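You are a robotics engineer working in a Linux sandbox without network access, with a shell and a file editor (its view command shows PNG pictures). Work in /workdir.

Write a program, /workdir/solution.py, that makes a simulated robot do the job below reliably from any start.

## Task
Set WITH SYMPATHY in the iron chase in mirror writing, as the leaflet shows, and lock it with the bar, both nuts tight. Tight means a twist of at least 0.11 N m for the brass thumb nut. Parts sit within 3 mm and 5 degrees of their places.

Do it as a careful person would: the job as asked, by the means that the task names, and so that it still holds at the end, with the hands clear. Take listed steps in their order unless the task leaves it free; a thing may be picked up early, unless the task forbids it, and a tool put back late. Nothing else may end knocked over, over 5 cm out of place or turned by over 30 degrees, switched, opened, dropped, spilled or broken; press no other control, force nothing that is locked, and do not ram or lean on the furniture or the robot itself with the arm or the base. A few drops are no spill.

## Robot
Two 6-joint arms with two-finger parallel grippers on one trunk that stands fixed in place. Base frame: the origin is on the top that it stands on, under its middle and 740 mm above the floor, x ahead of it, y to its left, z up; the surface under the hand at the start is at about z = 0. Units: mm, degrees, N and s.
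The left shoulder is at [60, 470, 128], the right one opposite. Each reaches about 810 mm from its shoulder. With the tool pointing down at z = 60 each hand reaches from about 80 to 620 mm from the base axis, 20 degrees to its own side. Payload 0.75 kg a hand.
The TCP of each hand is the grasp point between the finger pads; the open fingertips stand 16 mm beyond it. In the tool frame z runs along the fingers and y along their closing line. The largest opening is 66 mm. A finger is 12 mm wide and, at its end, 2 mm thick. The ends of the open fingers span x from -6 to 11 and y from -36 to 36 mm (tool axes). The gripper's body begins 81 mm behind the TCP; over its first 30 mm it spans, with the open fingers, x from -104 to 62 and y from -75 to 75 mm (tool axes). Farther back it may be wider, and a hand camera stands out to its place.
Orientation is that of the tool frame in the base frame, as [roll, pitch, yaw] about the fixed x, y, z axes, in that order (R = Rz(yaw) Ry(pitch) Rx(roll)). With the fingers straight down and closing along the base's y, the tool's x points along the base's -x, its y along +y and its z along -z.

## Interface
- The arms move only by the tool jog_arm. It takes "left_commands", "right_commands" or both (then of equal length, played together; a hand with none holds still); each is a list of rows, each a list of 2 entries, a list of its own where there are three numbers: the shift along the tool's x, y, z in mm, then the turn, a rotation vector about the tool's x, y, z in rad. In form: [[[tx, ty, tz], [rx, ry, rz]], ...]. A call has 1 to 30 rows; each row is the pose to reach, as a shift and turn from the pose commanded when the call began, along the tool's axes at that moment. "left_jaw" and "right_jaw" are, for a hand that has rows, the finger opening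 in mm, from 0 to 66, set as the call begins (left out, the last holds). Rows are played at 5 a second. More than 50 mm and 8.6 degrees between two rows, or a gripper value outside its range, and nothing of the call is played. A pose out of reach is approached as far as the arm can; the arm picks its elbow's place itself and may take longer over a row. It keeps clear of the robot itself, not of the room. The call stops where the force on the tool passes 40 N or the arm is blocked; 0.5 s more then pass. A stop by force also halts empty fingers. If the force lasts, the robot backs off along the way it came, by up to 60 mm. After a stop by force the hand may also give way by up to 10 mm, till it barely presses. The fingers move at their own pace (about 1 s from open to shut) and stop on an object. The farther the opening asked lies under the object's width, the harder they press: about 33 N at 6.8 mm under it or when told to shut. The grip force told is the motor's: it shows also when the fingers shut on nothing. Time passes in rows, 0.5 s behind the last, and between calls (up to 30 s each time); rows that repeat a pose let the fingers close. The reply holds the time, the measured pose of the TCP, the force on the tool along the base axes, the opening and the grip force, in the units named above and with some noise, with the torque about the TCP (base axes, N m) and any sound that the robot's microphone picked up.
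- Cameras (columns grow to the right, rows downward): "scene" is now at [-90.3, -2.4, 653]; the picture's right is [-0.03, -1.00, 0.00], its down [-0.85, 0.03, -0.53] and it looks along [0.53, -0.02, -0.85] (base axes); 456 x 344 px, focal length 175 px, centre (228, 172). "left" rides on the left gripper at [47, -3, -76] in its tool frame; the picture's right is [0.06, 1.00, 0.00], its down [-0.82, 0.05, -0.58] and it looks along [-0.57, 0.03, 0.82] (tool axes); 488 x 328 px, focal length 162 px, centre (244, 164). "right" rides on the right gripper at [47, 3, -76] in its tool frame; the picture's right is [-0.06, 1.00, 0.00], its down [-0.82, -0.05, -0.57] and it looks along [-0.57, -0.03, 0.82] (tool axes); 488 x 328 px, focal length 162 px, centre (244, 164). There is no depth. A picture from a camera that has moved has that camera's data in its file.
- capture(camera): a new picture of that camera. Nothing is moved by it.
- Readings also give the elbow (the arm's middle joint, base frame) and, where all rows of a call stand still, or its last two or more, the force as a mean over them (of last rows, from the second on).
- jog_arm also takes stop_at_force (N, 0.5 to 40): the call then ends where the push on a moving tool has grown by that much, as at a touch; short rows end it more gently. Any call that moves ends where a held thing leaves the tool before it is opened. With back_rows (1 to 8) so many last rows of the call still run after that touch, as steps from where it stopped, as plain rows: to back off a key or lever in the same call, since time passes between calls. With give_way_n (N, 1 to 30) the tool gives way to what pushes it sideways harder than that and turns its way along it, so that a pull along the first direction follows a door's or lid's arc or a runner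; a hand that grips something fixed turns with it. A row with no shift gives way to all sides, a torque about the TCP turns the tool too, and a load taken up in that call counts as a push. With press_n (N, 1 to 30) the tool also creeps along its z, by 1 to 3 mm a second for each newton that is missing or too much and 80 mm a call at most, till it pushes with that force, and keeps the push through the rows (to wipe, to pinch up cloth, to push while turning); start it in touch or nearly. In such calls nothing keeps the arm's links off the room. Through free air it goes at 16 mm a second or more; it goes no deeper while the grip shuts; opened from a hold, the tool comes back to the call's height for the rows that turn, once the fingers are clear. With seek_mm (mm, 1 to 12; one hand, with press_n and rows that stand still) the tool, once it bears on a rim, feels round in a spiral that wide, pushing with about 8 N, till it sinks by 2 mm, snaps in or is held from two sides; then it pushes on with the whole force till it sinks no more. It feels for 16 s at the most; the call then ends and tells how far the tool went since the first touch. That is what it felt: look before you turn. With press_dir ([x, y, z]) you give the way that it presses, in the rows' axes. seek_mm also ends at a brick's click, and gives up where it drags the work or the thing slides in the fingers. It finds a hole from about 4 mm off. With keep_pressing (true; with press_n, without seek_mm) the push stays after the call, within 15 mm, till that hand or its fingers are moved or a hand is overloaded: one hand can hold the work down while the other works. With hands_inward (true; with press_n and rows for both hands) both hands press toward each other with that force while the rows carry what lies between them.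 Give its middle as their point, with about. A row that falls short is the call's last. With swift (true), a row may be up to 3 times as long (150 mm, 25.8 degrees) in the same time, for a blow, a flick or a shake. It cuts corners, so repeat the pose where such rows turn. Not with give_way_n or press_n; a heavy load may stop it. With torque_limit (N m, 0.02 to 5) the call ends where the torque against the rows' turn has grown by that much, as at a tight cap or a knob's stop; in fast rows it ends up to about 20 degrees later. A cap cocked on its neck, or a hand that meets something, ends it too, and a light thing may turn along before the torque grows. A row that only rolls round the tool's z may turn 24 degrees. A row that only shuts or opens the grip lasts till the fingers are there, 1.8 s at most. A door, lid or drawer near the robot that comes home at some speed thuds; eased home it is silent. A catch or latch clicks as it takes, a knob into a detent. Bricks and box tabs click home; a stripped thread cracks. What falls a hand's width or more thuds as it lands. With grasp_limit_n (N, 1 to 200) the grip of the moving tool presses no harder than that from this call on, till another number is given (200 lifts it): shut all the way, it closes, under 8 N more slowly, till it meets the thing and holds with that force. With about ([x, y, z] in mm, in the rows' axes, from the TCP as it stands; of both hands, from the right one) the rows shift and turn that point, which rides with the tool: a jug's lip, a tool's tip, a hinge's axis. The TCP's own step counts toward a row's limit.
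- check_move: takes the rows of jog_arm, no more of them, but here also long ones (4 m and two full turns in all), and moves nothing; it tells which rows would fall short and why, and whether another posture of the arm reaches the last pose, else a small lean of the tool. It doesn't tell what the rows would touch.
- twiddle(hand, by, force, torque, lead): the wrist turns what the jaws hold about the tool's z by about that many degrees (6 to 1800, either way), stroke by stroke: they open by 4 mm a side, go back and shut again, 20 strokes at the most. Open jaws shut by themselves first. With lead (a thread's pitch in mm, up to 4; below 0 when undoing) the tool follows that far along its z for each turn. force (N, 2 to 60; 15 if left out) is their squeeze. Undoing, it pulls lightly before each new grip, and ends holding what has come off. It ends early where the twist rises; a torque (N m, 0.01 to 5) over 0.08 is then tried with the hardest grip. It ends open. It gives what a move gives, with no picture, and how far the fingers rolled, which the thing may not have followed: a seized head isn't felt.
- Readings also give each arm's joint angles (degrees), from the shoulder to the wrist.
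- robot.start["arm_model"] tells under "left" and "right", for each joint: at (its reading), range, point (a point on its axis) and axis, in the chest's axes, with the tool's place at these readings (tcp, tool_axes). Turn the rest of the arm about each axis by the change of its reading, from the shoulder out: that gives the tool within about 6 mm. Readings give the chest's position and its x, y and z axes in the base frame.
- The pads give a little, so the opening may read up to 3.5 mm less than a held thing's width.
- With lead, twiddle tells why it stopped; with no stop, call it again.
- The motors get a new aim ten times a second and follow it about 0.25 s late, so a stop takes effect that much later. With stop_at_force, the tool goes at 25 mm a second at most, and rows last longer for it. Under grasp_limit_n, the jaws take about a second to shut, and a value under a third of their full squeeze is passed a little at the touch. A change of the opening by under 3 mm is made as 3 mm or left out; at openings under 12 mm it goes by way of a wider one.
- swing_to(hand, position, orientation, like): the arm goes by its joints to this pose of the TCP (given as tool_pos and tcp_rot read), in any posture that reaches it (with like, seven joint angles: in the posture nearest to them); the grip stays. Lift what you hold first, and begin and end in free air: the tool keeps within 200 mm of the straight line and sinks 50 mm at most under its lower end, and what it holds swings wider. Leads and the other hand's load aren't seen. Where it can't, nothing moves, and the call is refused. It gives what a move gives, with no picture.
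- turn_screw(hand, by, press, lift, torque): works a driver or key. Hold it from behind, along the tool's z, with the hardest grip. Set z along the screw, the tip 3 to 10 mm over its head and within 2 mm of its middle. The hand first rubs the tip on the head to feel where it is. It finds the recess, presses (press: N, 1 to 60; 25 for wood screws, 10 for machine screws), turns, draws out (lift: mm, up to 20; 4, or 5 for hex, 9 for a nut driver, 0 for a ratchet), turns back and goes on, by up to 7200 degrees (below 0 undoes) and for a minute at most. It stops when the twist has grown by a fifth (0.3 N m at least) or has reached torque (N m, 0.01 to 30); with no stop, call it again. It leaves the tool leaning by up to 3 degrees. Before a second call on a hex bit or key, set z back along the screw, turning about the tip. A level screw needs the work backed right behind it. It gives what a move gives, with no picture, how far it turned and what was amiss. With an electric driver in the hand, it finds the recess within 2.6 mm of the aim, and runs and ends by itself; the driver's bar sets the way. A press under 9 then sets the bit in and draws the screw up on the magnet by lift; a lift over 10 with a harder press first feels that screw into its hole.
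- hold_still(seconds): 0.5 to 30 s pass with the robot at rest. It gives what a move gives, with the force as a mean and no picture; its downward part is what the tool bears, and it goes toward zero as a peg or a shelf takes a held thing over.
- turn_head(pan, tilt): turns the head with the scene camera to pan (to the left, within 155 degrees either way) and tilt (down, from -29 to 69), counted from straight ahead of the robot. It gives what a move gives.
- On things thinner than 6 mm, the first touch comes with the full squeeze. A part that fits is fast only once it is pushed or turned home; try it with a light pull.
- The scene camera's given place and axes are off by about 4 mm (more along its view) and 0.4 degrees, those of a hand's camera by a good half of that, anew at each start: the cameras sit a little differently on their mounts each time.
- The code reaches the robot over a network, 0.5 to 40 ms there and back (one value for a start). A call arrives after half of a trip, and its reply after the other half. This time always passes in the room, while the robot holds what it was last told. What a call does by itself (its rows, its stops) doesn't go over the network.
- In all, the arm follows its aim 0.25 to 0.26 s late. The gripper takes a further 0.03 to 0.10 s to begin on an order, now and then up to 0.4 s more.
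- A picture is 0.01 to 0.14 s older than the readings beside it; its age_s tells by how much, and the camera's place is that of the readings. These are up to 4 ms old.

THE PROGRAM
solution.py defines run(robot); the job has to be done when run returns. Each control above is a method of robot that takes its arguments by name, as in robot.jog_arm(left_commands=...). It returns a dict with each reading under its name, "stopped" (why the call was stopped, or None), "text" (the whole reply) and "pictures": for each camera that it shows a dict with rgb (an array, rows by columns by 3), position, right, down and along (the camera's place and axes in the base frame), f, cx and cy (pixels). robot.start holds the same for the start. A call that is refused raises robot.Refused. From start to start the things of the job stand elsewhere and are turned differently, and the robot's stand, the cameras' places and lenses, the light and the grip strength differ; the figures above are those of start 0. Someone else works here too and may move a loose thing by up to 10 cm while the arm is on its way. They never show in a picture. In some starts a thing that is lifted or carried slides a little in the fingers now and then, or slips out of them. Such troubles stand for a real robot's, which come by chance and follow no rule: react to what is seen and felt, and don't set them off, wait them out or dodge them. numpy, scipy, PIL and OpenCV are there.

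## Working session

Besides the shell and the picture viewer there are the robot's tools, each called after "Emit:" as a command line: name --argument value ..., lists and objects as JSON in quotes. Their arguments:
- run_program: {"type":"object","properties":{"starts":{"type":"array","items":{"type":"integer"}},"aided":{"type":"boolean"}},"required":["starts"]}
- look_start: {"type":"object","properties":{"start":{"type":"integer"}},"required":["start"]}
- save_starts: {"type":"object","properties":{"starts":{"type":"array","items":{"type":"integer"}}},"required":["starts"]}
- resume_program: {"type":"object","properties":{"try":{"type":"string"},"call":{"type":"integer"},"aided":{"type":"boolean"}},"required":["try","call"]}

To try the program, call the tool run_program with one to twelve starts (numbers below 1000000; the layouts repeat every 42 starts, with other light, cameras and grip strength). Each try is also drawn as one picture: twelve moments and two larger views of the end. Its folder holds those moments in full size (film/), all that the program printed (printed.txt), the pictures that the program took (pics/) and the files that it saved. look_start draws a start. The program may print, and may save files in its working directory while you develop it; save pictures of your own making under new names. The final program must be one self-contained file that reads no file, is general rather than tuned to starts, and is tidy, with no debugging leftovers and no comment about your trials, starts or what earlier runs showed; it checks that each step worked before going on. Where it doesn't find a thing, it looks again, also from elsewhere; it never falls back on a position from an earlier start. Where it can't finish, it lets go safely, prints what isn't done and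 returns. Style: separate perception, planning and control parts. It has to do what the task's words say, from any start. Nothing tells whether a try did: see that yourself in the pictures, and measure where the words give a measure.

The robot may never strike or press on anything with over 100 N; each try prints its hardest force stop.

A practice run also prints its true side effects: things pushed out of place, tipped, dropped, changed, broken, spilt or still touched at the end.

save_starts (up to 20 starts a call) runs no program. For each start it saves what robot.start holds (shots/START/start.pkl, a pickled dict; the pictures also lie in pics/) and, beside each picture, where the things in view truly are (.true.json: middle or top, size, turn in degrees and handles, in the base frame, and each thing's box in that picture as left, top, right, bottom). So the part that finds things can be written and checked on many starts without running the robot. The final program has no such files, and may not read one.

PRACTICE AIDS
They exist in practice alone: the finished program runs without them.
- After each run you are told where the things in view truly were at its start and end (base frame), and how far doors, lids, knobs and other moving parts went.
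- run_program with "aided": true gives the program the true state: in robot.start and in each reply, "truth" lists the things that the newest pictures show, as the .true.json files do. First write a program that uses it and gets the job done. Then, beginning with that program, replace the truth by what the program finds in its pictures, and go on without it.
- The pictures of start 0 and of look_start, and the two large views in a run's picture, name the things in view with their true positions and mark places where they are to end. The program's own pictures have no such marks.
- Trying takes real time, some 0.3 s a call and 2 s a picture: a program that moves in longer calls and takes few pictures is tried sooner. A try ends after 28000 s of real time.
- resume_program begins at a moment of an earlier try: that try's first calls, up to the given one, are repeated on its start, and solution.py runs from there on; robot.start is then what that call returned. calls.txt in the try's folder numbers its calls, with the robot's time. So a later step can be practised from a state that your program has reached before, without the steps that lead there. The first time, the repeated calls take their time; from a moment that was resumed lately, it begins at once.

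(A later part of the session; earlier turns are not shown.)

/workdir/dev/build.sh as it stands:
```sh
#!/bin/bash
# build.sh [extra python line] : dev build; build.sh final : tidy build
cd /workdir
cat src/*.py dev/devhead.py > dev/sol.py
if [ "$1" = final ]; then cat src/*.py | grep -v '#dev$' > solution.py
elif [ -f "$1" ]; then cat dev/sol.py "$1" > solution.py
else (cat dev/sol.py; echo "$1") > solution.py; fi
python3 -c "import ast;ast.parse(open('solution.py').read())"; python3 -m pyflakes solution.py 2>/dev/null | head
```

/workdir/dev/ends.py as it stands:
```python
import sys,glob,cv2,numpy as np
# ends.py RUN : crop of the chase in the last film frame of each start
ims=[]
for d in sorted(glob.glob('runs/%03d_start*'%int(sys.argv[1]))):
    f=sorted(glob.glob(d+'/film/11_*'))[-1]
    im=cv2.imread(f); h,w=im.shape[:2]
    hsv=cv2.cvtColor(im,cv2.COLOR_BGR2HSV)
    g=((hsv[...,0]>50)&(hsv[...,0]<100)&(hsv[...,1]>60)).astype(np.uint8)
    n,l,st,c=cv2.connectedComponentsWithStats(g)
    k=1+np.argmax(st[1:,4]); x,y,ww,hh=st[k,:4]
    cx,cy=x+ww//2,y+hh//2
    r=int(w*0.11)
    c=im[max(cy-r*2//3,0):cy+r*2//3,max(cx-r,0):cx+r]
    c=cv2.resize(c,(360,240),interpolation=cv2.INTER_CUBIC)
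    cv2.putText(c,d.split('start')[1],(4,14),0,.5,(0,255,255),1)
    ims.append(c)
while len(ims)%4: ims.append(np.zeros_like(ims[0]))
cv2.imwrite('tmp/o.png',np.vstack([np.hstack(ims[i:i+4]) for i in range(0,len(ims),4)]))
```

View /workdir/tmp/o.png

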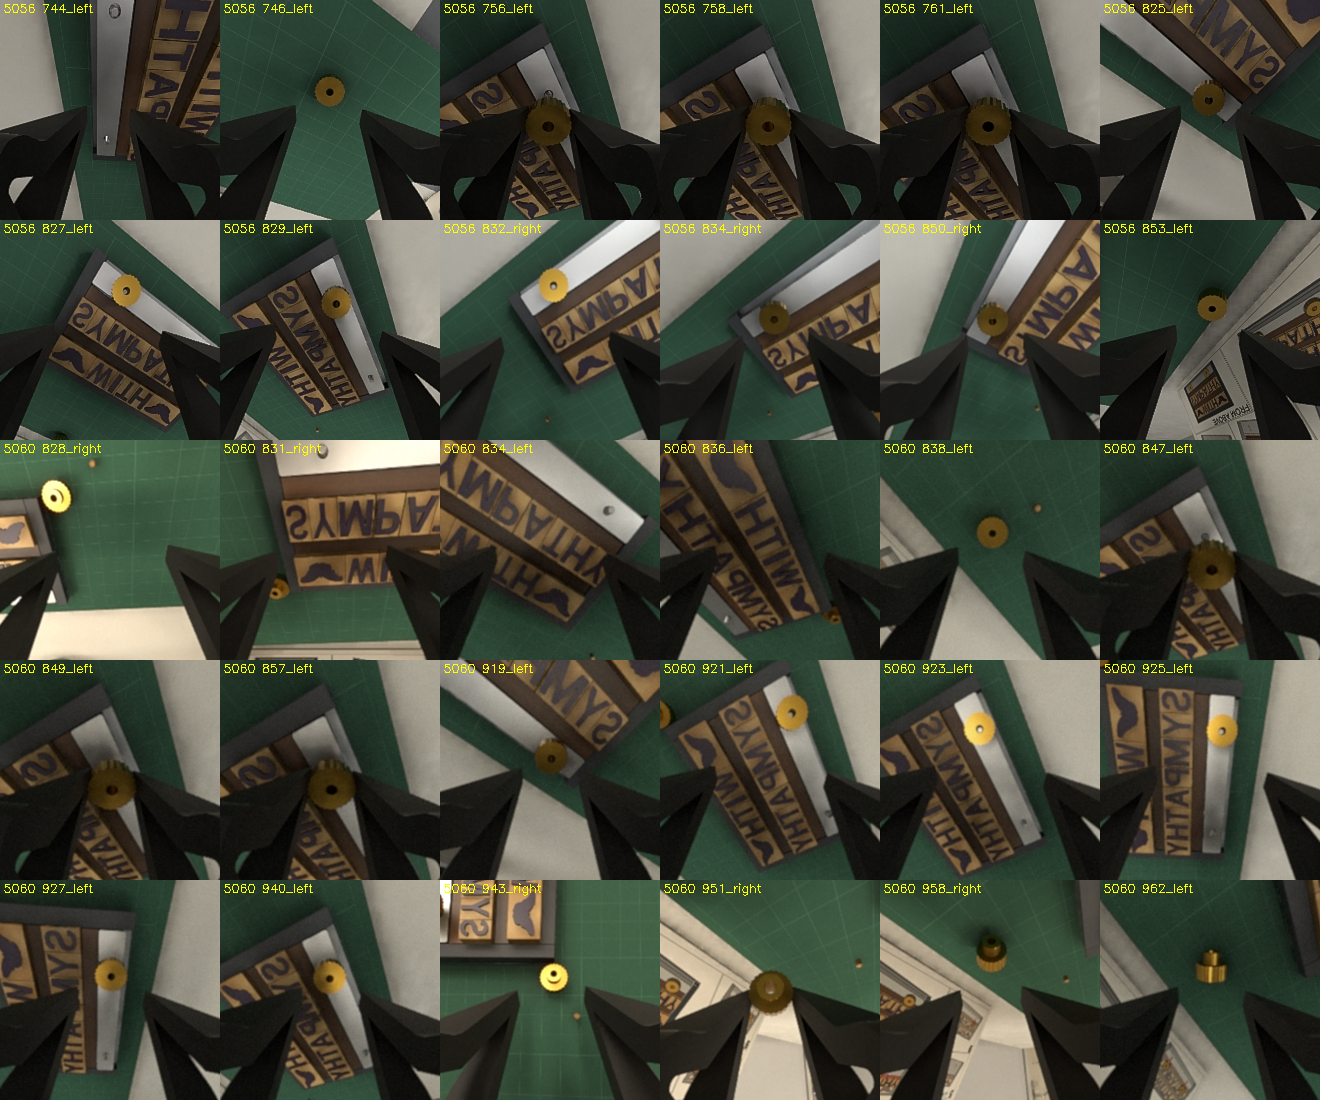

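Emit:
run_program --starts '[5064,5065,5066,5067,5068,5069,5070,5071,5072]'

```text
start 5064: the program ran to its end; ended at 984 s after 882 calls; force stops 0; side effects: none; picture: runs/062_start5064/film.png
truly, at the start (base frame, mm): iron chase middle [297.0, 135.0, 26.0], turned -90.0 degrees; butterfly block middle [168.0, 80.0, 12.0], turned 107.0 degrees; letter w block middle [319.0, 463.0, 23.0], turned 160.0 degrees; letter i block middle [388.0, -4.0, 23.0], turned 123.0 degrees; letter t block middle [320.0, 365.0, 23.0], turned 26.0 degrees; letter h block middle [277.0, -251.0, 23.0], turned -90.0 degrees; butterfly block middle [204.0, 562.0, 12.0], turned 109.0 degrees; letter s block middle [213.0, 286.0, 23.0], turned -44.0 degrees; letter y block middle [365.0, -282.0, 17.0], turned 164.0 degrees; letter m block middle [226.0, 339.0, 23.0], turned -177.0 degrees; letter p block middle [172.0, -39.0, 12.0], turned 62.0 degrees; letter a block middle [261.0, 519.0, 23.0], turned -66.0 degrees; letter t block middle [349.0, -196.0, 23.0], turned -100.0 degrees; letter h block middle [436.0, 313.0, 23.0], turned 96.0 degrees; letter y block middle [179.0, -217.0, 12.0], turned 53.0 degrees; spacing strip middle [423.0, 444.0, 18.0], turned -137.0 degrees
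truly, at the end (base frame, mm): iron chase middle [297.0, 135.0, 26.0], turned -90.0 degrees; butterfly block middle [335.0, 71.0, 29.0], turned -90.0 degrees; letter w block middle [335.0, 107.0, 29.0], turned -90.0 degrees; letter i block middle [335.0, 128.0, 29.0], turned 90.0 degrees; letter t block middle [335.0, 143.0, 29.0], turned -90.0 degrees; letter h block middle [291.0, 188.0, 29.0], turned -90.0 degrees; butterfly block middle [335.0, 198.0, 29.0], turned -90.0 degrees; letter s block middle [291.0, 57.0, 29.0], turned -90.0 degrees; letter y block middle [291.0, 209.0, 29.0], turned -90.0 degrees; letter m block middle [291.0, 101.0, 29.0], turned -90.0 degrees; letter p block middle [291.0, 125.0, 29.0], turned -90.0 degrees; letter a block middle [291.0, 146.0, 29.0], turned -90.0 degrees; letter t block middle [291.0, 167.0, 29.0], turned -90.0 degrees; letter h block middle [335.0, 164.0, 29.0], turned -90.0 degrees; letter y block middle [291.0, 77.0, 29.0], turned -90.0 degrees; spacing strip middle [313.0, 134.0, 24.0], turned -90.0 degrees
A nut is tightened to 0.27 N m.
A nut is tightened to 0.23 N m.
Set and locked.

start 5065: the program ran to its end; ended at 922 s after 702 calls; force stops 0; side effects: none; picture: runs/062_start5065/film.png
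truly, at the start (base frame, mm): iron chase middle [288.0, 34.0, 26.0], turned 90.0 degrees; butterfly block middle [178.0, -181.0, 12.0], turned 84.0 degrees; letter w block middle [146.0, 333.0, 12.0], turned 123.0 degrees; letter i block middle [416.0, -162.0, 23.0], turned 176.0 degrees; letter t block middle [426.0, 234.0, 23.0], turned 14.0 degrees; letter h block middle [232.0, -354.0, 23.0], turned 57.0 degrees; butterfly block middle [302.0, 353.0, 23.0], turned -2.0 degrees; letter s block middle [249.0, 173.0, 23.0], turned 104.0 degrees; letter y block middle [454.0, -212.0, 23.0], turned -12.0 degrees; letter m block middle [246.0, 290.0, 23.0], turned 7.0 degrees; letter p block middle [162.0, -36.0, 12.0], turned 150.0 degrees; letter a block middle [242.0, 425.0, 23.0], turned -103.0 degrees; letter t block middle [346.0, -250.0, 23.0], turned 85.0 degrees; letter h block middle [205.0, 231.0, 23.0], turned -51.0 degrees; letter y block middle [172.0, -254.0, 12.0], turned 6.0 degrees; spacing strip middle [397.0, 375.0, 18.0], turned -88.0 degrees
truly, at the end (base frame, mm): iron chase middle [288.0, 35.0, 26.0], turned 90.0 degrees; butterfly block middle [251.0, -28.0, 29.0], turned 90.0 degrees; letter w block middle [251.0, 62.0, 29.0], turned 90.0 degrees; letter i block middle [251.0, 41.0, 29.0], turned -90.0 degrees; letter t block middle [251.0, 26.0, 29.0], turned 90.0 degrees; letter h block middle [295.0, -19.0, 29.0], turned 91.0 degrees; butterfly block middle [250.0, 99.0, 29.0], turned 90.0 degrees; letter s block middle [294.0, 112.0, 29.0], turned 90.0 degrees; letter y block middle [294.0, 93.0, 29.0], turned 90.0 degrees; letter m block middle [295.0, 69.0, 29.0], turned 90.0 degrees; letter p block middle [295.0, 45.0, 29.0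], turned 90.0 degrees; letter a block middle [295.0, 23.0, 29.0], turned 90.0 degrees; letter t block middle [295.0, 2.0, 29.0], turned 91.0 degrees; letter h block middle [251.0, 5.0, 29.0], turned 90.0 degrees; letter y block middle [296.0, -41.0, 29.0], turned 90.0 degrees; spacing strip middle [273.0, 34.0, 24.0], turned 90.0 degrees
Trying again: the T was not where it had been seen.
A nut is tightened to 0.26 N m.
A nut is tightened to 0.25 N m.
Set and locked.

start 5066: the program ran to its end; ended at 1012 s after 919 calls; force stops 0; side effects: none; picture: runs/062_start5066/film.png
truly, at the start (base frame, mm): iron chase middle [298.0, 235.0, 26.0], turned -90.0 degrees; butterfly block middle [186.0, 137.0, 19.0], turned -124.0 degrees; letter w block middle [271.0, 521.0, 23.0], turned 139.0 degrees; letter i block middle [431.0, 37.0, 23.0], turned 124.0 degrees; letter t block middle [314.0, 468.0, 23.0], turned 159.0 degrees; letter h block middle [151.0, -32.0, 12.0], turned 28.0 degrees; butterfly block middle [286.0, 662.0, 12.0], turned 76.0 degrees; letter s block middle [377.0, 408.0, 23.0], turned 61.0 degrees; letter y block middle [406.0, -153.0, 23.0], turned 137.0 degrees; letter m block middle [213.0, 491.0, 23.0], turned -109.0 degrees; letter p block middle [164.0, -119.0, 12.0], turned -29.0 degrees; letter a block middle [178.0, 591.0, 12.0], turned 139.0 degrees; letter t block middle [301.0, -38.0, 23.0], turned 25.0 degrees; letter h block middle [434.0, 427.0, 23.0], turned -53.0 degrees; letter y block middle [279.0, -134.0, 23.0], turned 63.0 degrees; spacing strip middle [421.0, 605.0, 18.0], turned -40.0 degrees
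truly, at the end (base frame, mm): iron chase middle [298.0, 235.0, 26.0], turned -90.0 degrees; butterfly block middle [335.0, 297.0, 29.0], turned -90.0 degrees; letter w block middle [335.0, 207.0, 29.0], turned -90.0 degrees; letter i block middle [335.0, 228.0, 29.0], turned 90.0 degrees; letter t block middle [335.0, 243.0, 29.0], turned -90.0 degrees; letter h block middle [291.0, 287.0, 29.0], turned -90.0 degrees; butterfly block middle [335.0, 171.0, 29.0], turned -90.0 degrees; letter s block middle [291.0, 157.0, 29.0], turned -90.0 degrees; letter y block middle [291.0, 310.0, 29.0], turned -90.0 degrees; letter m block middle [291.0, 201.0, 29.0], turned -90.0 degrees; letter p block middle [291.0, 224.0, 29.0], turned -90.0 degrees; letter a block middle [291.0, 246.0, 29.0], turned -90.0 degrees; letter t block middle [291.0, 267.0, 29.0], turned -90.0 degrees; letter h block middle [335.0, 264.0, 29.0], turned -90.0 degrees; letter y block middle [291.0, 177.0, 29.0], turned -90.0 degrees; spacing strip middle [313.0, 234.0, 24.0], turned 90.0 degrees
Trying again: the grip on the I failed.
Trying again: the I was not where it had been seen.
Trying again: left arm stopped in row 4 (left hand): the force on the tool changed by as much as was asked.
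A nut is tightened to 0.27 N m.
A nut is tightened to 0.25 N m.
Set and locked.

start 5067: the program ran to its end; ended at 1135 s after 996 calls; force stops 0; side effects: none; picture: runs/062_start5067/film.png
truly, at the start (base frame, mm): iron chase middle [298.0, 35.0, 26.0], turned -90.0 degrees; butterfly block middle [182.0, -129.0, 18.0], turned -170.0 degrees; letter w block middle [283.0, 324.0, 23.0], turned 111.0 degrees; letter i block middle [459.0, -86.0, 23.0], turned -147.0 degrees; letter t block middle [438.0, 306.0, 23.0], turned -123.0 degrees; letter h block middle [149.0, -324.0, 12.0], turned 177.0 degrees; butterfly block middle [169.0, 378.0, 12.0], turned -87.0 degrees; letter s block middle [375.0, 175.0, 23.0], turned -102.0 degrees; letter y block middle [299.0, -317.0, 23.0], turned -51.0 degrees; letter m block middle [295.0, 245.0, 23.0], turned -105.0 degrees; letter p block middle [188.0, -393.0, 10.0], turned 121.0 degrees; letter a block middle [268.0, 448.0, 18.0], turned 50.0 degrees; letter t block middle [458.0, -218.0, 23.0], turned 5.0 degrees; letter h block middle [216.0, 274.0, 23.0], turned 1.0 degrees; letter y block middle [148.0, -199.0, 12.0], turned 104.0 degrees; spacing strip middle [385.0, 325.0, 18.0], turned -90.0 degrees
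truly, at the end (base frame, mm): iron chase middle [297.0, 35.0, 26.0], turned -90.0 degrees; butterfly block middle [334.0, -30.0, 29.0], turned -90.0 degrees; letter w block middle [335.0, 7.0, 29.0], turned -90.0 degrees; letter i block middle [335.0, 28.0, 29.0], turned -90.0 degrees; letter t block middle [335.0, 43.0, 29.0], turned -90.0 degrees; letter h block middle [291.0, 88.0, 29.0], turned -90.0 degrees; butterfly block middle [335.0, 98.0, 29.0], turned -90.0 degrees; letter s block middle [290.0, -43.0, 29.0], turned -90.0 degrees; letter y block middle [290.0, -23.0, 29.0], turned -90.0 degrees; letter m block middle [290.0, 1.0, 29.0], turned -90.0 degrees; letter p block middle [291.0, 25.0, 29.0], turned -90.0 degrees; letter a block middle [291.0, 47.0, 29.0], turned -91.0 degrees; letter t block middle [291.0, 68.0, 29.0], turned -90.0 degrees; letter h block middle [335.0, 64.0, 29.0], turned -90.0 degrees; letter y block middle [291.0, 110.0, 29.0], turned -90.0 degrees; spacing strip middle [313.0, 34.0, 24.0], turned 90.0 degrees
Trying again: the grip on the butterfly failed.
Trying again: the butterfly was not where it had been seen.
A nut is tightened to 0.24 N m.
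A nut is tightened to 0.25 N m.
Set and locked.

start 5068: the program ran to its end; ended at 1008 s after 976 calls; force stops 0; side effects: none; picture: runs/062_start5068/film.png
truly, at the start (base frame, mm): iron chase middle [297.0, 135.0, 26.0], turned -90.0 degrees; butterfly block middle [215.0, -226.0, 23.0], turned 1.0 degrees; letter w block middle [245.0, 424.0, 23.0], turned -91.0 degrees; letter i block middle [292.0, -46.0, 23.0], turned 72.0 degrees; letter t block middle [355.0, 365.0, 23.0], turned -167.0 degrees; letter h block middle [230.0, -91.0, 23.0], turned -89.0 degrees; butterfly block middle [265.0, 550.0, 17.0], turned -177.0 degrees; letter s block middle [263.0, 317.0, 23.0], turned 110.0 degrees; letter y block middle [434.0, -182.0, 23.0], turned 124.0 degrees; letter m block middle [433.0, 295.0, 23.0], turned -161.0 degrees; letter p block middle [154.0, 101.0, 12.0], turned 113.0 degrees; letter a block middle [197.0, 546.0, 12.0], turned 107.0 degrees; letter t block middle [315.0, -87.0, 23.0], turned -89.0 degrees; letter h block middle [255.0, 379.0, 23.0], turned 6.0 degrees; letter y block middle [147.0, 41.0, 12.0], turned -144.0 degrees; spacing strip middle [392.0, 459.0, 18.0], turned -163.0 degrees
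truly, at the end (base frame, mm): iron chase middle [298.0, 135.0, 26.0], turned -90.0 degrees; butterfly block middle [335.0, 197.0, 29.0], turned -90.0 degrees; letter w block middle [335.0, 107.0, 29.0], turned -90.0 degrees; letter i block middle [335.0, 128.0, 29.0], turned 90.0 degrees; letter t block middle [335.0, 143.0, 29.0], turned -90.0 degrees; letter h block middle [291.0, 188.0, 29.0], turned -90.0 degrees; butterfly block middle [335.0, 71.0, 29.0], turned -90.0 degrees; letter s block middle [291.0, 57.0, 29.0], turned -90.0 degrees; letter y block middle [291.0, 77.0, 29.0], turned -90.0 degrees; letter m block middle [291.0, 101.0, 29.0], turned -90.0 degrees; letter p block middle [291.0, 124.0, 29.0], turned -90.0 degrees; letter a block middle [291.0, 146.0, 29.0], turned -90.0 degrees; letter t block middle [291.0, 167.0, 29.0], turned -90.0 degrees; letter h block middle [335.0, 164.0, 29.0], turned -90.0 degrees; letter y block middle [291.0, 209.0, 29.0], turned -90.0 degrees; spacing strip middle [313.0, 134.0, 24.0], turned -90.0 degrees
Trying again: left arm stopped in row 5 (left hand): the held thing left the tool.
Trying again: left arm stopped in row 7 (left hand): the held thing left the tool.
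A nut is tightened to 0.25 N m.
A nut is tightened to 0.28 N m.
Set and locked.

start 5069: the program ran to its end; ended at 1272 s after 934 calls; force stops 0; side effects: none; picture: runs/062_start5069/film.png
truly, at the start (base frame, mm): iron chase middle [298.0, -65.0, 26.0], turned -90.0 degrees; butterfly block middle [147.0, -176.0, 12.0], turned -43.0 degrees; letter w block middle [168.0, 219.0, 12.0], turned -123.0 degrees; letter i block middle [441.0, -255.0, 23.0], turned 44.0 degrees; letter t block middle [395.0, 115.0, 23.0], turned 57.0 degrees; letter h block middle [170.0, -329.0, 12.0], turned -152.0 degrees; butterfly block middle [281.0, 326.0, 23.0], turned -96.0 degrees; letter s block middle [426.0, 174.0, 23.0], turned 123.0 degrees; letter y block middle [316.0, -378.0, 23.0], turned -80.0 degrees; letter m block middle [347.0, 171.0, 23.0], turned -172.0 degrees; letter p block middle [182.0, -52.0, 12.0], turned 152.0 degrees; letter a block middle [232.0, 247.0, 23.0], turned -107.0 degrees; letter t block middle [315.0, -287.0, 23.0], turned -89.0 degrees; letter h block middle [214.0, 165.0, 23.0], turned -174.0 degrees; letter y block middle [155.0, -238.0, 12.0], turned -150.0 degrees; spacing strip middle [465.0, 258.0, 18.0], turned -10.0 degrees
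truly, at the end (base frame, mm): iron chase middle [298.0, -65.0, 26.0], turned -90.0 degrees; butterfly block middle [335.0, -129.0, 29.0], turned -90.0 degrees; letter w block middle [335.0, -92.0, 29.0], turned -90.0 degrees; letter i block middle [335.0, -72.0, 29.0], turned -90.0 degrees; letter t block middle [291.0, -33.0, 29.0], turned -90.0 degrees; letter h block middle [291.0, -12.0, 29.0], turned -90.0 degrees; butterfly block middle [335.0, -1.0, 29.0], turned -90.0 degrees; letter s block middle [291.0, -142.0, 29.0], turned -90.0 degrees; letter y block middle [291.0, -123.0, 29.0], turned -90.0 degrees; letter m block middle [291.0, -99.0, 29.0], turned -90.0 degrees; letter p block middle [291.0, -75.0, 29.0], turned -90.0 degrees; letter a block middle [291.0, -54.0, 29.0], turned -90.0 degrees; letter t block middle [335.0, -56.0, 29.0], turned -90.0 degrees; letter h block middle [335.0, -36.0, 29.0], turned -90.0 degrees; letter y block middle [291.0, 11.0, 29.0], turned -90.0 degrees; spacing strip middle [269.0, -65.0, 24.0], turned 90.0 degrees
Trying again: right arm stopped in row 5 (right hand): the held thing left the tool.
Trying again: no way was found to grip a part.
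Trying again: no way was found to grip a part.
Trying again: no way was found to grip a part.
Trying again: no way was found to grip a part.
Trying again: no way was found to grip a part.
Trying again: no way was found to grip a part.
Trying again: no way was found to grip a part.
Trying again: no way was found to grip a part.
Trying again: no way was found to grip a part.
Trying again: no way was found to grip a part.
Trying again: no way was found to grip a part.
Trying again: no way was found to grip a part.
Trying again: no way was found to grip a part.
Trying again: no way was found to grip a part.
Trying again: no way was found to grip a part.
Trying again: no way was found to grip a part.
Trying again: no way was found to grip a part.
Trying again: no way was found to grip a part.
Trying again: no way was found to grip a part.
Trying again: no way was found to grip a part.
Trying again: no way was found to grip a part.
A nut is tightened to 0.23 N m.
Trying again: right arm stopped in row 3 (right hand): the held thing left the tool.
A nut is tightened to 0.28 N m.
Set and locked.

start 5070: the program ran to its end; ended at 950 s after 739 calls; force stops 0; side effects: none; picture: runs/062_start5070/film.png
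truly, at the start (base frame, mm): iron chase middle [298.0, -15.0, 26.0], turned -90.0 degrees; butterfly block middle [255.0, -255.0, 23.0], turned -167.0 degrees; letter w block middle [329.0, 407.0, 12.0], turned -90.0 degrees; letter i block middle [409.0, -51.0, 23.0], turned -58.0 degrees; letter t block middle [296.0, 160.0, 23.0], turned -86.0 degrees; letter h block middle [165.0, -360.0, 12.0], turned 82.0 degrees; butterfly block middle [294.0, 310.0, 23.0], turned 22.0 degrees; letter s block middle [227.0, 162.0, 23.0], turned -104.0 degrees; letter y block middle [289.0, -343.0, 23.0], turned -68.0 degrees; letter m block middle [360.0, 148.0, 23.0], turned -53.0 degrees; letter p block middle [228.0, -205.0, 23.0], turned -77.0 degrees; letter a block middle [218.0, 354.0, 23.0], turned 171.0 degrees; letter t block middle [340.0, -406.0, 23.0], turned 90.0 degrees; letter h block middle [211.0, 206.0, 23.0], turned 155.0 degrees; letter y block middle [182.0, -138.0, 16.0], turned -74.0 degrees; spacing strip middle [442.0, 239.0, 18.0], turned 169.0 degrees
truly, at the end (base frame, mm): iron chase middle [297.0, -16.0, 26.0], turned -90.0 degrees; butterfly block middle [335.0, -80.0, 29.0], turned -90.0 degrees; letter w block middle [335.0, -43.0, 29.0], turned -90.0 degrees; letter i block middle [335.0, -23.0, 29.0], turned -90.0 degrees; letter t block middle [291.0, 16.0, 29.0], turned -90.0 degrees; letter h block middle [291.0, 37.0, 29.0], turned -90.0 degrees; butterfly block middle [335.0, 47.0, 29.0], turned -90.0 degrees; letter s block middle [291.0, -93.0, 29.0], turned -90.0 degrees; letter y block middle [291.0, -74.0, 29.0], turned -90.0 degrees; letter m block middle [291.0, -50.0, 29.0], turned -90.0 degrees; letter p block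 middle [291.0, -26.0, 29.0], turned -90.0 degrees; letter a block middle [291.0, -5.0, 29.0], turned -90.0 degrees; letter t block middle [335.0, -7.0, 29.0], turned -90.0 degrees; letter h block middle [335.0, 13.0, 29.0], turned -90.0 degrees; letter y block middle [291.0, 58.0, 29.0], turned -90.0 degrees; spacing strip middle [269.0, -17.0, 24.0], turned -90.0 degrees
A nut is tightened to 0.25 N m.
A nut is tightened to 0.29 N m.
Set and locked.

start 5071: the program ran to its end; ended at 1044 s after 826 calls; force stops 0; side effects: none; picture: runs/062_start5071/film.png
truly, at the start (base frame, mm): iron chase middle [298.0, -15.0, 26.0], turned -90.0 degrees; butterfly block middle [209.0, -163.0, 23.0], turned -104.0 degrees; letter w block middle [245.0, 274.0, 23.0], turned -91.0 degrees; letter i block middle [287.0, -156.0, 23.0], turned -170.0 degrees; letter t block middle [206.0, 82.0, 23.0], turned 171.0 degrees; letter h block middle [159.0, -328.0, 12.0], turned 155.0 degrees; butterfly block middle [156.0, 305.0, 12.0], turned -125.0 degrees; letter s block middle [293.0, 141.0, 23.0], turned -89.0 degrees; letter y block middle [428.0, -356.0, 23.0], turned -147.0 degrees; letter m block middle [203.0, 158.0, 23.0], turned -175.0 degrees; letter p block middle [155.0, -382.0, 12.0], turned 156.0 degrees; letter a block middle [233.0, 362.0, 23.0], turned 44.0 degrees; letter t block middle [503.0, -286.0, 10.0], turned -154.0 degrees; letter h block middle [245.0, 207.0, 23.0], turned -82.0 degrees; letter y block middle [266.0, -329.0, 23.0], turned 45.0 degrees; spacing strip middle [417.0, 294.0, 18.0], turned 49.0 degrees
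truly, at the end (base frame, mm): iron chase middle [298.0, -15.0, 26.0], turned -90.0 degrees; butterfly block middle [335.0, -79.0, 29.0], turned -90.0 degrees; letter w block middle [335.0, -42.0, 29.0], turned -90.0 degrees; letter i block middle [335.0, -22.0, 29.0], turned 90.0 degrees; letter t block middle [335.0, -6.0, 29.0], turned -90.0 degrees; letter h block middle [291.0, 38.0, 29.0], turned -90.0 degrees; butterfly block middle [335.0, 47.0, 29.0], turned -90.0 degrees; letter s block middle [290.0, -92.0, 29.0], turned -90.0 degrees; letter y block middle [291.0, -73.0, 29.0], turned -90.0 degrees; letter m block middle [291.0, -49.0, 29.0], turned -90.0 degrees; letter p block middle [291.0, -25.0, 29.0], turned -90.0 degrees; letter a block middle [291.0, -4.0, 29.0], turned -90.0 degrees; letter t block middle [291.0, 17.0, 29.0], turned -90.0 degrees; letter h block middle [335.0, 14.0, 29.0], turned -90.0 degrees; letter y block middle [291.0, 59.0, 29.0], turned -90.0 degrees; spacing strip middle [269.0, -16.0, 24.0], turned 90.0 degrees
A nut is tightened to 0.25 N m.
A nut is tightened to 0.25 N m.
Set and locked.

start 5072: the program ran to its end; ended at 967 s after 765 calls; force stops 0; side effects: none; picture: runs/062_start5072/film.png
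truly, at the start (base frame, mm): iron chase middle [297.0, 35.0, 26.0], turned -90.0 degrees; butterfly block middle [181.0, -29.0, 18.0], turned -51.0 degrees; letter w block middle [214.0, 340.0, 23.0], turned -157.0 degrees; letter i block middle [277.0, -112.0, 23.0], turned -153.0 degrees; letter t block middle [316.0, 275.0, 23.0], turned 72.0 degrees; letter h block middle [155.0, -366.0, 12.0], turned -92.0 degrees; butterfly block middle [228.0, 450.0, 17.0], turned 0.0 degrees; letter s block middle [318.0, 169.0, 23.0], turned -119.0 degrees; letter y block middle [478.0, -232.0, 23.0], turned 111.0 degrees; letter m block middle [422.0, 269.0, 23.0], turned -82.0 degrees; letter p block middle [253.0, -351.0, 23.0], turned 126.0 degrees; letter a block middle [163.0, 349.0, 12.0], turned 71.0 degrees; letter t block middle [355.0, -360.0, 23.0], turned 123.0 degrees; letter h block middle [296.0, 216.0, 23.0], turned -47.0 degrees; letter y block middle [181.0, -149.0, 12.0], turned 120.0 degrees; spacing strip middle [394.0, 399.0, 18.0], turned -28.0 degrees
truly, at the end (base frame, mm): iron chase middle [298.0, 33.0, 26.0], turned -90.0 degrees; butterfly block middle [335.0, -31.0, 29.0], turned -90.0 degrees; letter w block middle [335.0, 6.0, 29.0], turned -90.0 degrees; letter i block middle [335.0, 27.0, 29.0], turned 90.0 degrees; letter t block middle [335.0, 42.0, 29.0], turned -90.0 degrees; letter h block middle [291.0, 86.0, 29.0], turned -90.0 degrees; butterfly block middle [335.0, 96.0, 29.0], turned -90.0 degrees; letter s block middle [291.0, -44.0, 29.0], turned -90.0 degrees; letter y block middle [291.0, -25.0, 29.0], turned -90.0 degrees; letter m block middle [291.0, -1.0, 29.0], turned -90.0 degrees; letter p block middle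 [291.0, 23.0, 29.0], turned -90.0 degrees; letter a block middle [291.0, 44.0, 29.0], turned -90.0 degrees; letter t block middle [291.0, 65.0, 29.0], turned -90.0 degrees; letter h block middle [335.0, 63.0, 29.0], turned -90.0 degrees; letter y block middle [291.0, 108.0, 29.0], turned -90.0 degrees; spacing strip middle [313.0, 33.0, 24.0], turned 90.0 degrees
Trying again: the M was not where it had been seen.
A nut is tightened to 0.25 N m.
A nut is tightened to 0.24 N m.
Set and locked.
```

```bash
cd /workdir; ls runs/062_start5069/pics | grep png | sort -n | tail -175 | tr '\n' ' '; python3 dev/ends.py 62; cp tmp/o.png tmp/o2.png
```

```text
074_left.png 077_left.png 081_right.png 083_right.png 086_right.png 088_right.png 090_right.png 094_left.png 100_right.png 109_right.png 121_right.png 128_left.png 139_left.png 150_left.png 154_right.png 163_right.png 172_right.png 174_right.png 184_right.png 196_right.png 201_left.png 211_left.png 222_left.png 227_left.png 236_left.png 248_left.png 251_right.png 261_right.png 275_right.png 277_right.png 285_right.png 288_left.png 297_left.png 304_left.png 308_right.png 317_right.png 328_right.png 331_right.png 346_right.png 348_right.png 350_right.png 352_right.png 354_right.png 356_right.png 359_right.png 361_right.png 363_right.png 365_right.png 367_right.png 369_right.png 371_right.png 375_left.png 377_left.png 380_right.png 382_right.png 384_right.png 388_left.png 390_left.png 393_right.png 395_right.png 397_right.png 400_right.png 402_right.png 405_left.png 407_left.png 410_right.png 412_right.png 415_right.png 417_right.png 419_right.png 421_right.png 423_right.png 426_left.png 430_right.png 432_right.png 434_right.png 436_right.png 438_right.png 441_left.png 443_left.png 447_right.png 449_right.png 451_right.png 453_right.png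 456_left.png 459_right.png 461_right.png 464_right.png 466_right.png 469_left.png 471_left.png 474_right.png 476_right.png 478_right.png 481_right.png 483_right.png 485_right.png 487_right.png 489_right.png 492_left.png 495_right.png 497_right.png 499_right.png 502_right.png 505_left.png 507_left.png 510_right.png 512_right.png 514_right.png 516_right.png 518_right.png 521_left.png 525_right.png 527_right.png 529_right.png 531_right.png 533_right.png 535_right.png 537_right.png 540_left.png 542_left.png 547_right.png 559_right.png 569_right.png 572_left.png 584_left.png 594_left.png 597_right.png 606_right.png 617_right.png 620_left.png 628_left.png 638_left.png 641_left.png 651_left.png 661_left.png 667_right.png 677_right.png 687_right.png 692_right.png 701_right.png 712_right.png 716_left.png 725_left.png 738_left.png 741_right.png 748_right.png 750_right.png 753_right.png 755_right.png 757_right.png 765_right.png 767_right.png 770_right.png 779_right.png 781_right.png 793_right.png 796_right.png 801_right.png 865_right.png 867_right.png 881_right.png 883_right.png 885_right.png 887_right.png 898_right.png 906_right.png 908_right.png 916_right.png 918_right.png 920_right.png 988_right.png 990_right.png 992_right.png 994_right.png 
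```

View /workdir/tmp/o2.png

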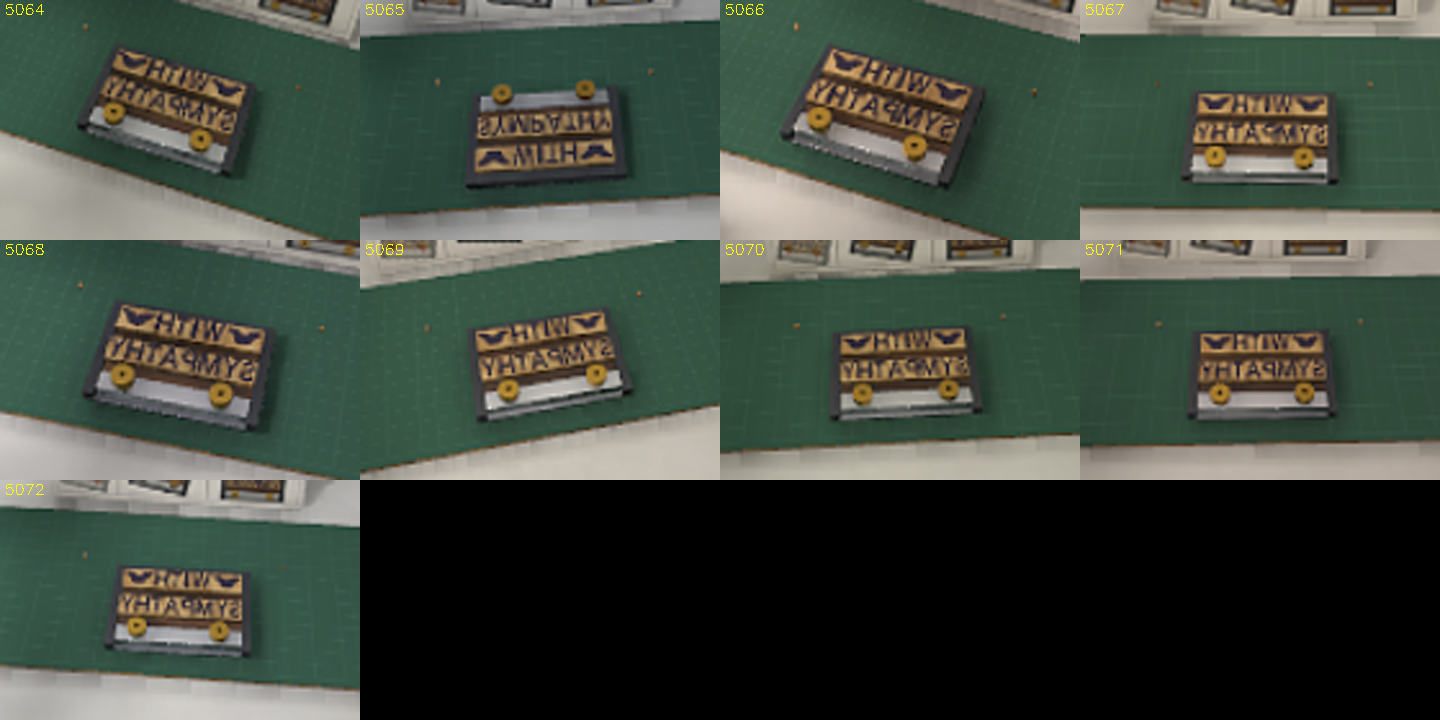

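```bash
cd /workdir && python3 - <<'E'
import cv2,numpy as np
rows=[]
def row(s,names):
    ims=[]
    for n in names:
        im=cv2.imread(f'runs/062_start{s}/pics/{n}.png')[0:260,84:404].copy()
        cv2.putText(im,f'{s} {n}',(3,12),0,.4,(0,255,255),1); ims.append(im)
    rows.append(np.hstack(ims))
row(5069,['328_right','331_right','346_right','348_right'])
row(5069,['350_right','352_right','354_right','361_right'])
row(5069,['531_right','533_right','535_right','537_right'])
row(5069,['540_left','542_left','547_right','559_right'])
cv2.imwrite('tmp/o.png',np.vstack(rows))
E
awk '{print $4}' runs/062_start5069/calls.txt | sort | uniq -c
```

```text
    200 capture
     29 check_move
    701 jog_arm
      4 swing_to
```

View /workdir/tmp/o.png

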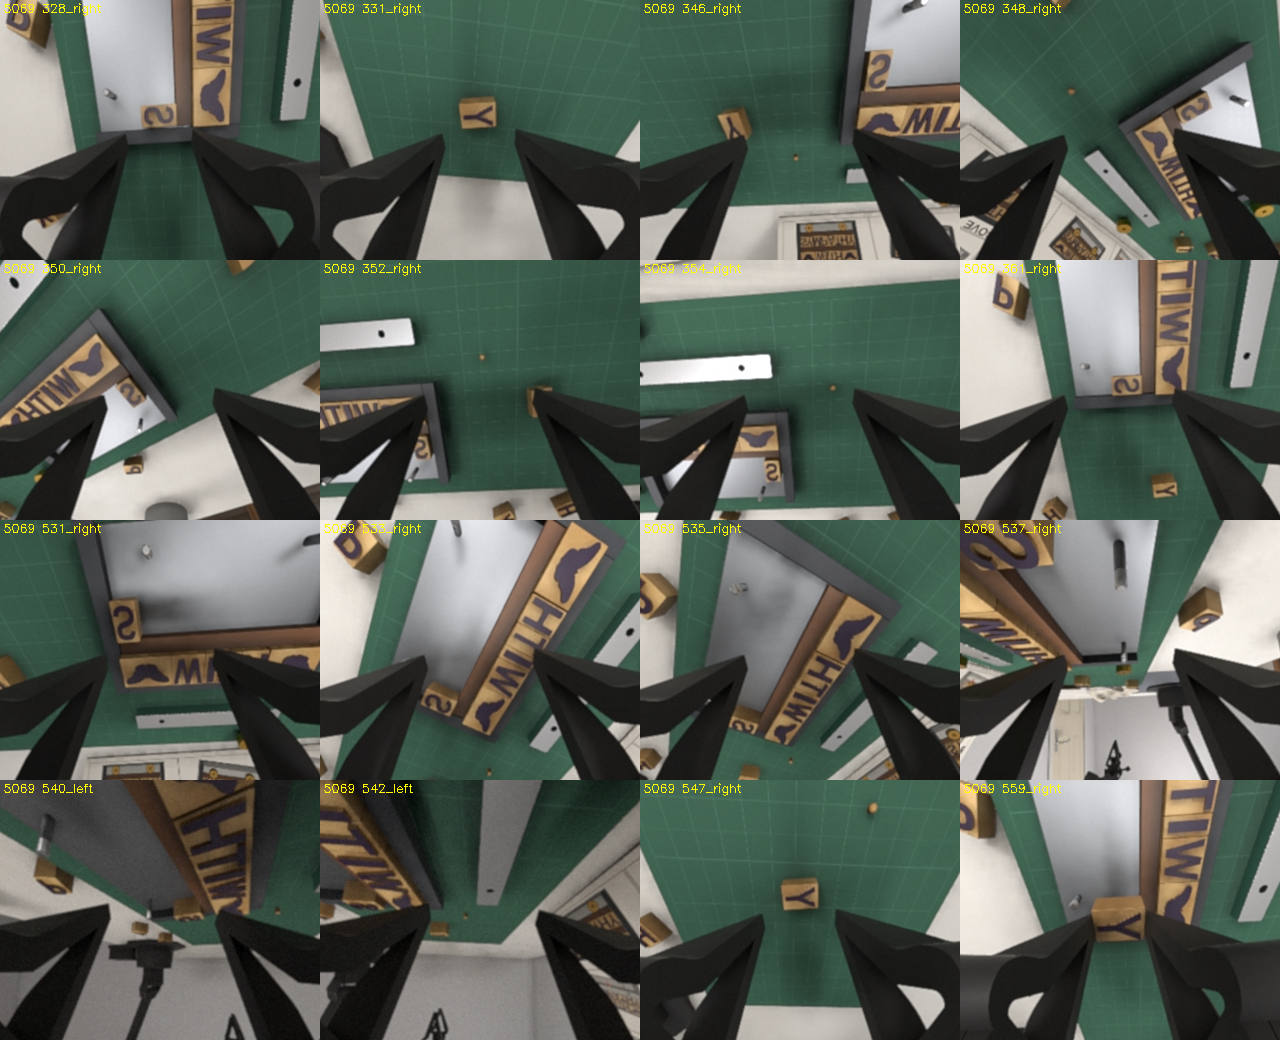

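```bash
cd /workdir; dev/build.sh "STOP[0] = 9; Setter.faults = (lambda f: lambda s: f(s) if None in s.filled[:9] else [])(Setter.faults)"; cat dev/replay.py; cat dev/devhead.py | head -80
```

```text
import sys,glob; sys.path.insert(0,'/workdir/dev')
from data import *
import sol
class End(Exception): pass
class Replay:
    class Refused(Exception): pass
    def __init__(s,d,stop=None):
        s.L=[e for e in load(d) if not e[0].startswith('note')]; s.start=s.L[0][2]; s.i=1; s.stop=stop
    def note(s,*a,**k): pass
    def __getattr__(s,name):
        def f(**k):
            if name=='check_move' and (s.i>=len(s.L) or not s.L[s.i][0].endswith('check_move')): return {'text':'ok'}
            while name!='check_move' and s.i<len(s.L) and s.L[s.i][0].endswith('check_move'): s.i+=1
            if s.i>=len(s.L) or (s.stop and s.i>=s.stop): raise End()
            n,_,r=s.L[s.i]; s.i+=1
            if n=='refused:'+name: raise s.Refused(r)
            if n!=name: raise End(f'diverged at {s.i}: {n} vs {name}')
            return r
        return f
def rundir(n,st=None): return sorted(glob.glob(f'/workdir/runs/{int(n):03d}_start{"*" if st is None else st}'))[0]
def views(d):
    L=load(d); V=[]; i=0
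    for n,k,r in L:
        if not n.startswith('note'): i+=1
        if isinstance(r,dict) and 'clock' in r: clock=r['clock']
        if n=='capture': last=r['pictures'].get(k['camera'])
        if n=='note:view':
            v=View(last['rgb'],k['frame'],k['lens']); v.__dict__.update({a:b for a,b in k.items() if a not in('frame','lens')}); v.call=i-1; v.clock=clock; V.append(v)
    cast={h:np.median([c for c in (v.colour_cast() for v in V if v.hand==h) if c is not None] or [np.ones(3)],0) for h in ('left','right')}
    for v in V: v.classify(cast[v.hand],v.mount,v.opening)
    return V
def pic(v,parts=(),s=2,labels=False,solids=[]):
    im=cv2.resize(PAL[v.labels] if labels else np.uint8(255*(v.rgb/255.)**.75),None,fx=s,fy=s,interpolation=cv2.INTER_CUBIC)
    for p in parts:
        for q in np.int32((v.project(apply(p.frame,visible_edges(v,p.shape.edges,p.frame,solids+(p.solids() if len(p.shape.boxes)>1 else []))[:,:3]))*s-.5)*8): cv2.circle(im,tuple(map(int,q)),8,(255,0,0),-1,cv2.LINE_AA,3)
    return im[::-1,::-1]
if __name__=='__main__':
    # replay.py run start t0 t1 [out] : pictures between two clock times
    V=[v for v in views(rundir(sys.argv[1],sys.argv[2])) if float(sys.argv[3])<=v.clock<=float(sys.argv[4])]
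    print([(v.clock,v.kind,v.call) for v in V]); s=float(sys.argv[5]) if len(sys.argv)>5 else 1
    montage([pic(v,s=s) for v in V[:6]],2 if s>1 or len(V)<5 else 3,'/workdir/tmp/o.png')


import sys, time, pickle, os, traceback
sys.path.insert(0, '/workdir/dev')
from base import Logged
np.set_printoptions(precision=2, suppress=True, linewidth=200)
cv2.setNumThreads(1)
_log = open('dev.txt' if '/runs/' in os.getcwd() else os.environ.get('DEVLOG', '/dev/null'), 'w', buffering=1)
KIND, STOP, START, DD = ["survey"], [99], [0], np.array([1, 1, 1, 57.3, 57.3, 57.3])
def say(*a): print(*a, file=_log)
def desc(p): return f"{p.shape.name}({p.centre[0]:.1f},{p.centre[1]:.1f},{p.centre[2]:.1f}) y{heading(p.frame)/DEG:.0f} t{lean(p.frame)/DEG:.0f} m{p.match:.2f} g{p.gain:.0f} v{len(p.views)}{'F' * p.flat}{'?' * (not p.sure)}"
def rep(a, label, T):
    r = a.reply; t = a.tool()
    say(label, 't', r['clock'], (difference(t, T) * DD).round(1), 'F', r[a.name + '_wrist_force'], 'o', r[a.name + '_opening'], r[a.name + '_grasp_force'])
def snap(st):
    sc=st.scout
    return dict(clock=max(a.reply["clock"] for a in sc.arms), base=sc.planner.base, leaflet=getattr(sc.bench,"leaflet",None),
      parts=[dict(name=p.shape.name,frame=p.frame.copy(),match=p.match,flat=p.flat,set=p.set,sure=p.sure,studies=p.studies) for p in sc.bench.parts],
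      filled=[sc.bench.parts.index(p) if p in sc.bench.parts else None for p in st.filled],
      arms=[dict(values=a.calibration.values.copy(),joints=a.joints.copy(),aim=a.aim.copy(),anchor=a.anchor.copy(),parked=a.parked) for a in sc.arms],
      failures=[(a.name,f) for a,f in sc.planner.failures])
def _nut(arm, reply):
    p = np.array(arm.reply[arm.name + '_tool_pos'])
    for t in reply.get('truth') or []:
        if 'nut' in t['name'] and np.linalg.norm(np.array(t['centre'][:2]) - p[:2]) < 40:
            return f"TRUE[{t['yaw']},{t['centre'][2]},{t['tilt']}]"
def true_nut(arm):
    if 'truth' not in arm.reply: return ''
    return _nut(arm, arm.reply) or _nut(arm, arm.robot.capture(camera=arm.name)) or 'TRUE[?]'
def hide(scout, arm):
    if 'truth' not in arm.reply: return
    scout.robot.turn_head(pan=140, tilt=-20); scout.robot.capture(camera='scene')
    for a in scout.arms: scout.robot.capture(camera=a.name)
    say('    nut start', true_nut(arm))
```

Emit:
run_program --starts '[5069]' --aided true

```text
start 5069: the program ran to its end; ended at 363 s after 315 calls; force stops 0; side effects: none; picture: runs/063_start5069/film.png
truly, at the start (base frame, mm): iron chase middle [298.0, -65.0, 26.0], turned -90.0 degrees; butterfly block middle [147.0, -176.0, 12.0], turned -43.0 degrees; letter w block middle [168.0, 219.0, 12.0], turned -123.0 degrees; letter i block middle [441.0, -255.0, 23.0], turned 44.0 degrees; letter t block middle [395.0, 115.0, 23.0], turned 57.0 degrees; letter h block middle [170.0, -329.0, 12.0], turned -152.0 degrees; butterfly block middle [281.0, 326.0, 23.0], turned -96.0 degrees; letter s block middle [426.0, 174.0, 23.0], turned 123.0 degrees; letter y block middle [316.0, -378.0, 23.0], turned -80.0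 degrees; letter m block middle [347.0, 171.0, 23.0], turned -172.0 degrees; letter p block middle [182.0, -52.0, 12.0], turned 152.0 degrees; letter a block middle [232.0, 247.0, 23.0], turned -107.0 degrees; letter t block middle [315.0, -287.0, 23.0], turned -89.0 degrees; letter h block middle [214.0, 165.0, 23.0], turned -174.0 degrees; letter y block middle [155.0, -238.0, 12.0], turned -150.0 degrees; spacing strip middle [465.0, 258.0, 18.0], turned -10.0 degrees
truly, at the end (base frame, mm): iron chase middle [298.0, -65.0, 26.0], turned -90.0 degrees; butterfly block middle [335.0, -129.0, 29.0], turned -90.0 degrees; letter w block middle [335.0, -92.0, 29.0], turned -90.0 degrees; letter i block middle [335.0, -72.0, 29.0], turned -90.0 degrees; letter t block middle [395.0, 115.0, 23.0], turned 57.0 degrees; letter h block middle [170.0, -329.0, 12.0], turned -152.0 degrees; butterfly block middle [335.0, -2.0, 29.0], turned -90.0 degrees; letter s block middle [291.0, -142.0, 29.0], turned -90.0 degrees; letter y block middle [291.0, -121.0, 29.0], turned -90.0 degrees; letter m block middle [347.0, 171.0, 23.0], turned -172.0 degrees; letter p block middle [182.0, -52.0, 12.0], turned 152.0 degrees; letter a block middle [232.0, 247.0, 23.0], turned -107.0 degrees; letter t block middle [335.0, -56.0, 29.0], turned -90.0 degrees; letter h block middle [335.0, -36.0, 29.0], turned -90.0 degrees; letter y block middle [155.0, -238.0, 12.0], turned -150.0 degrees; spacing strip middle [465.0, 258.0, 18.0], turned -10.0 degrees
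Set and locked.
```

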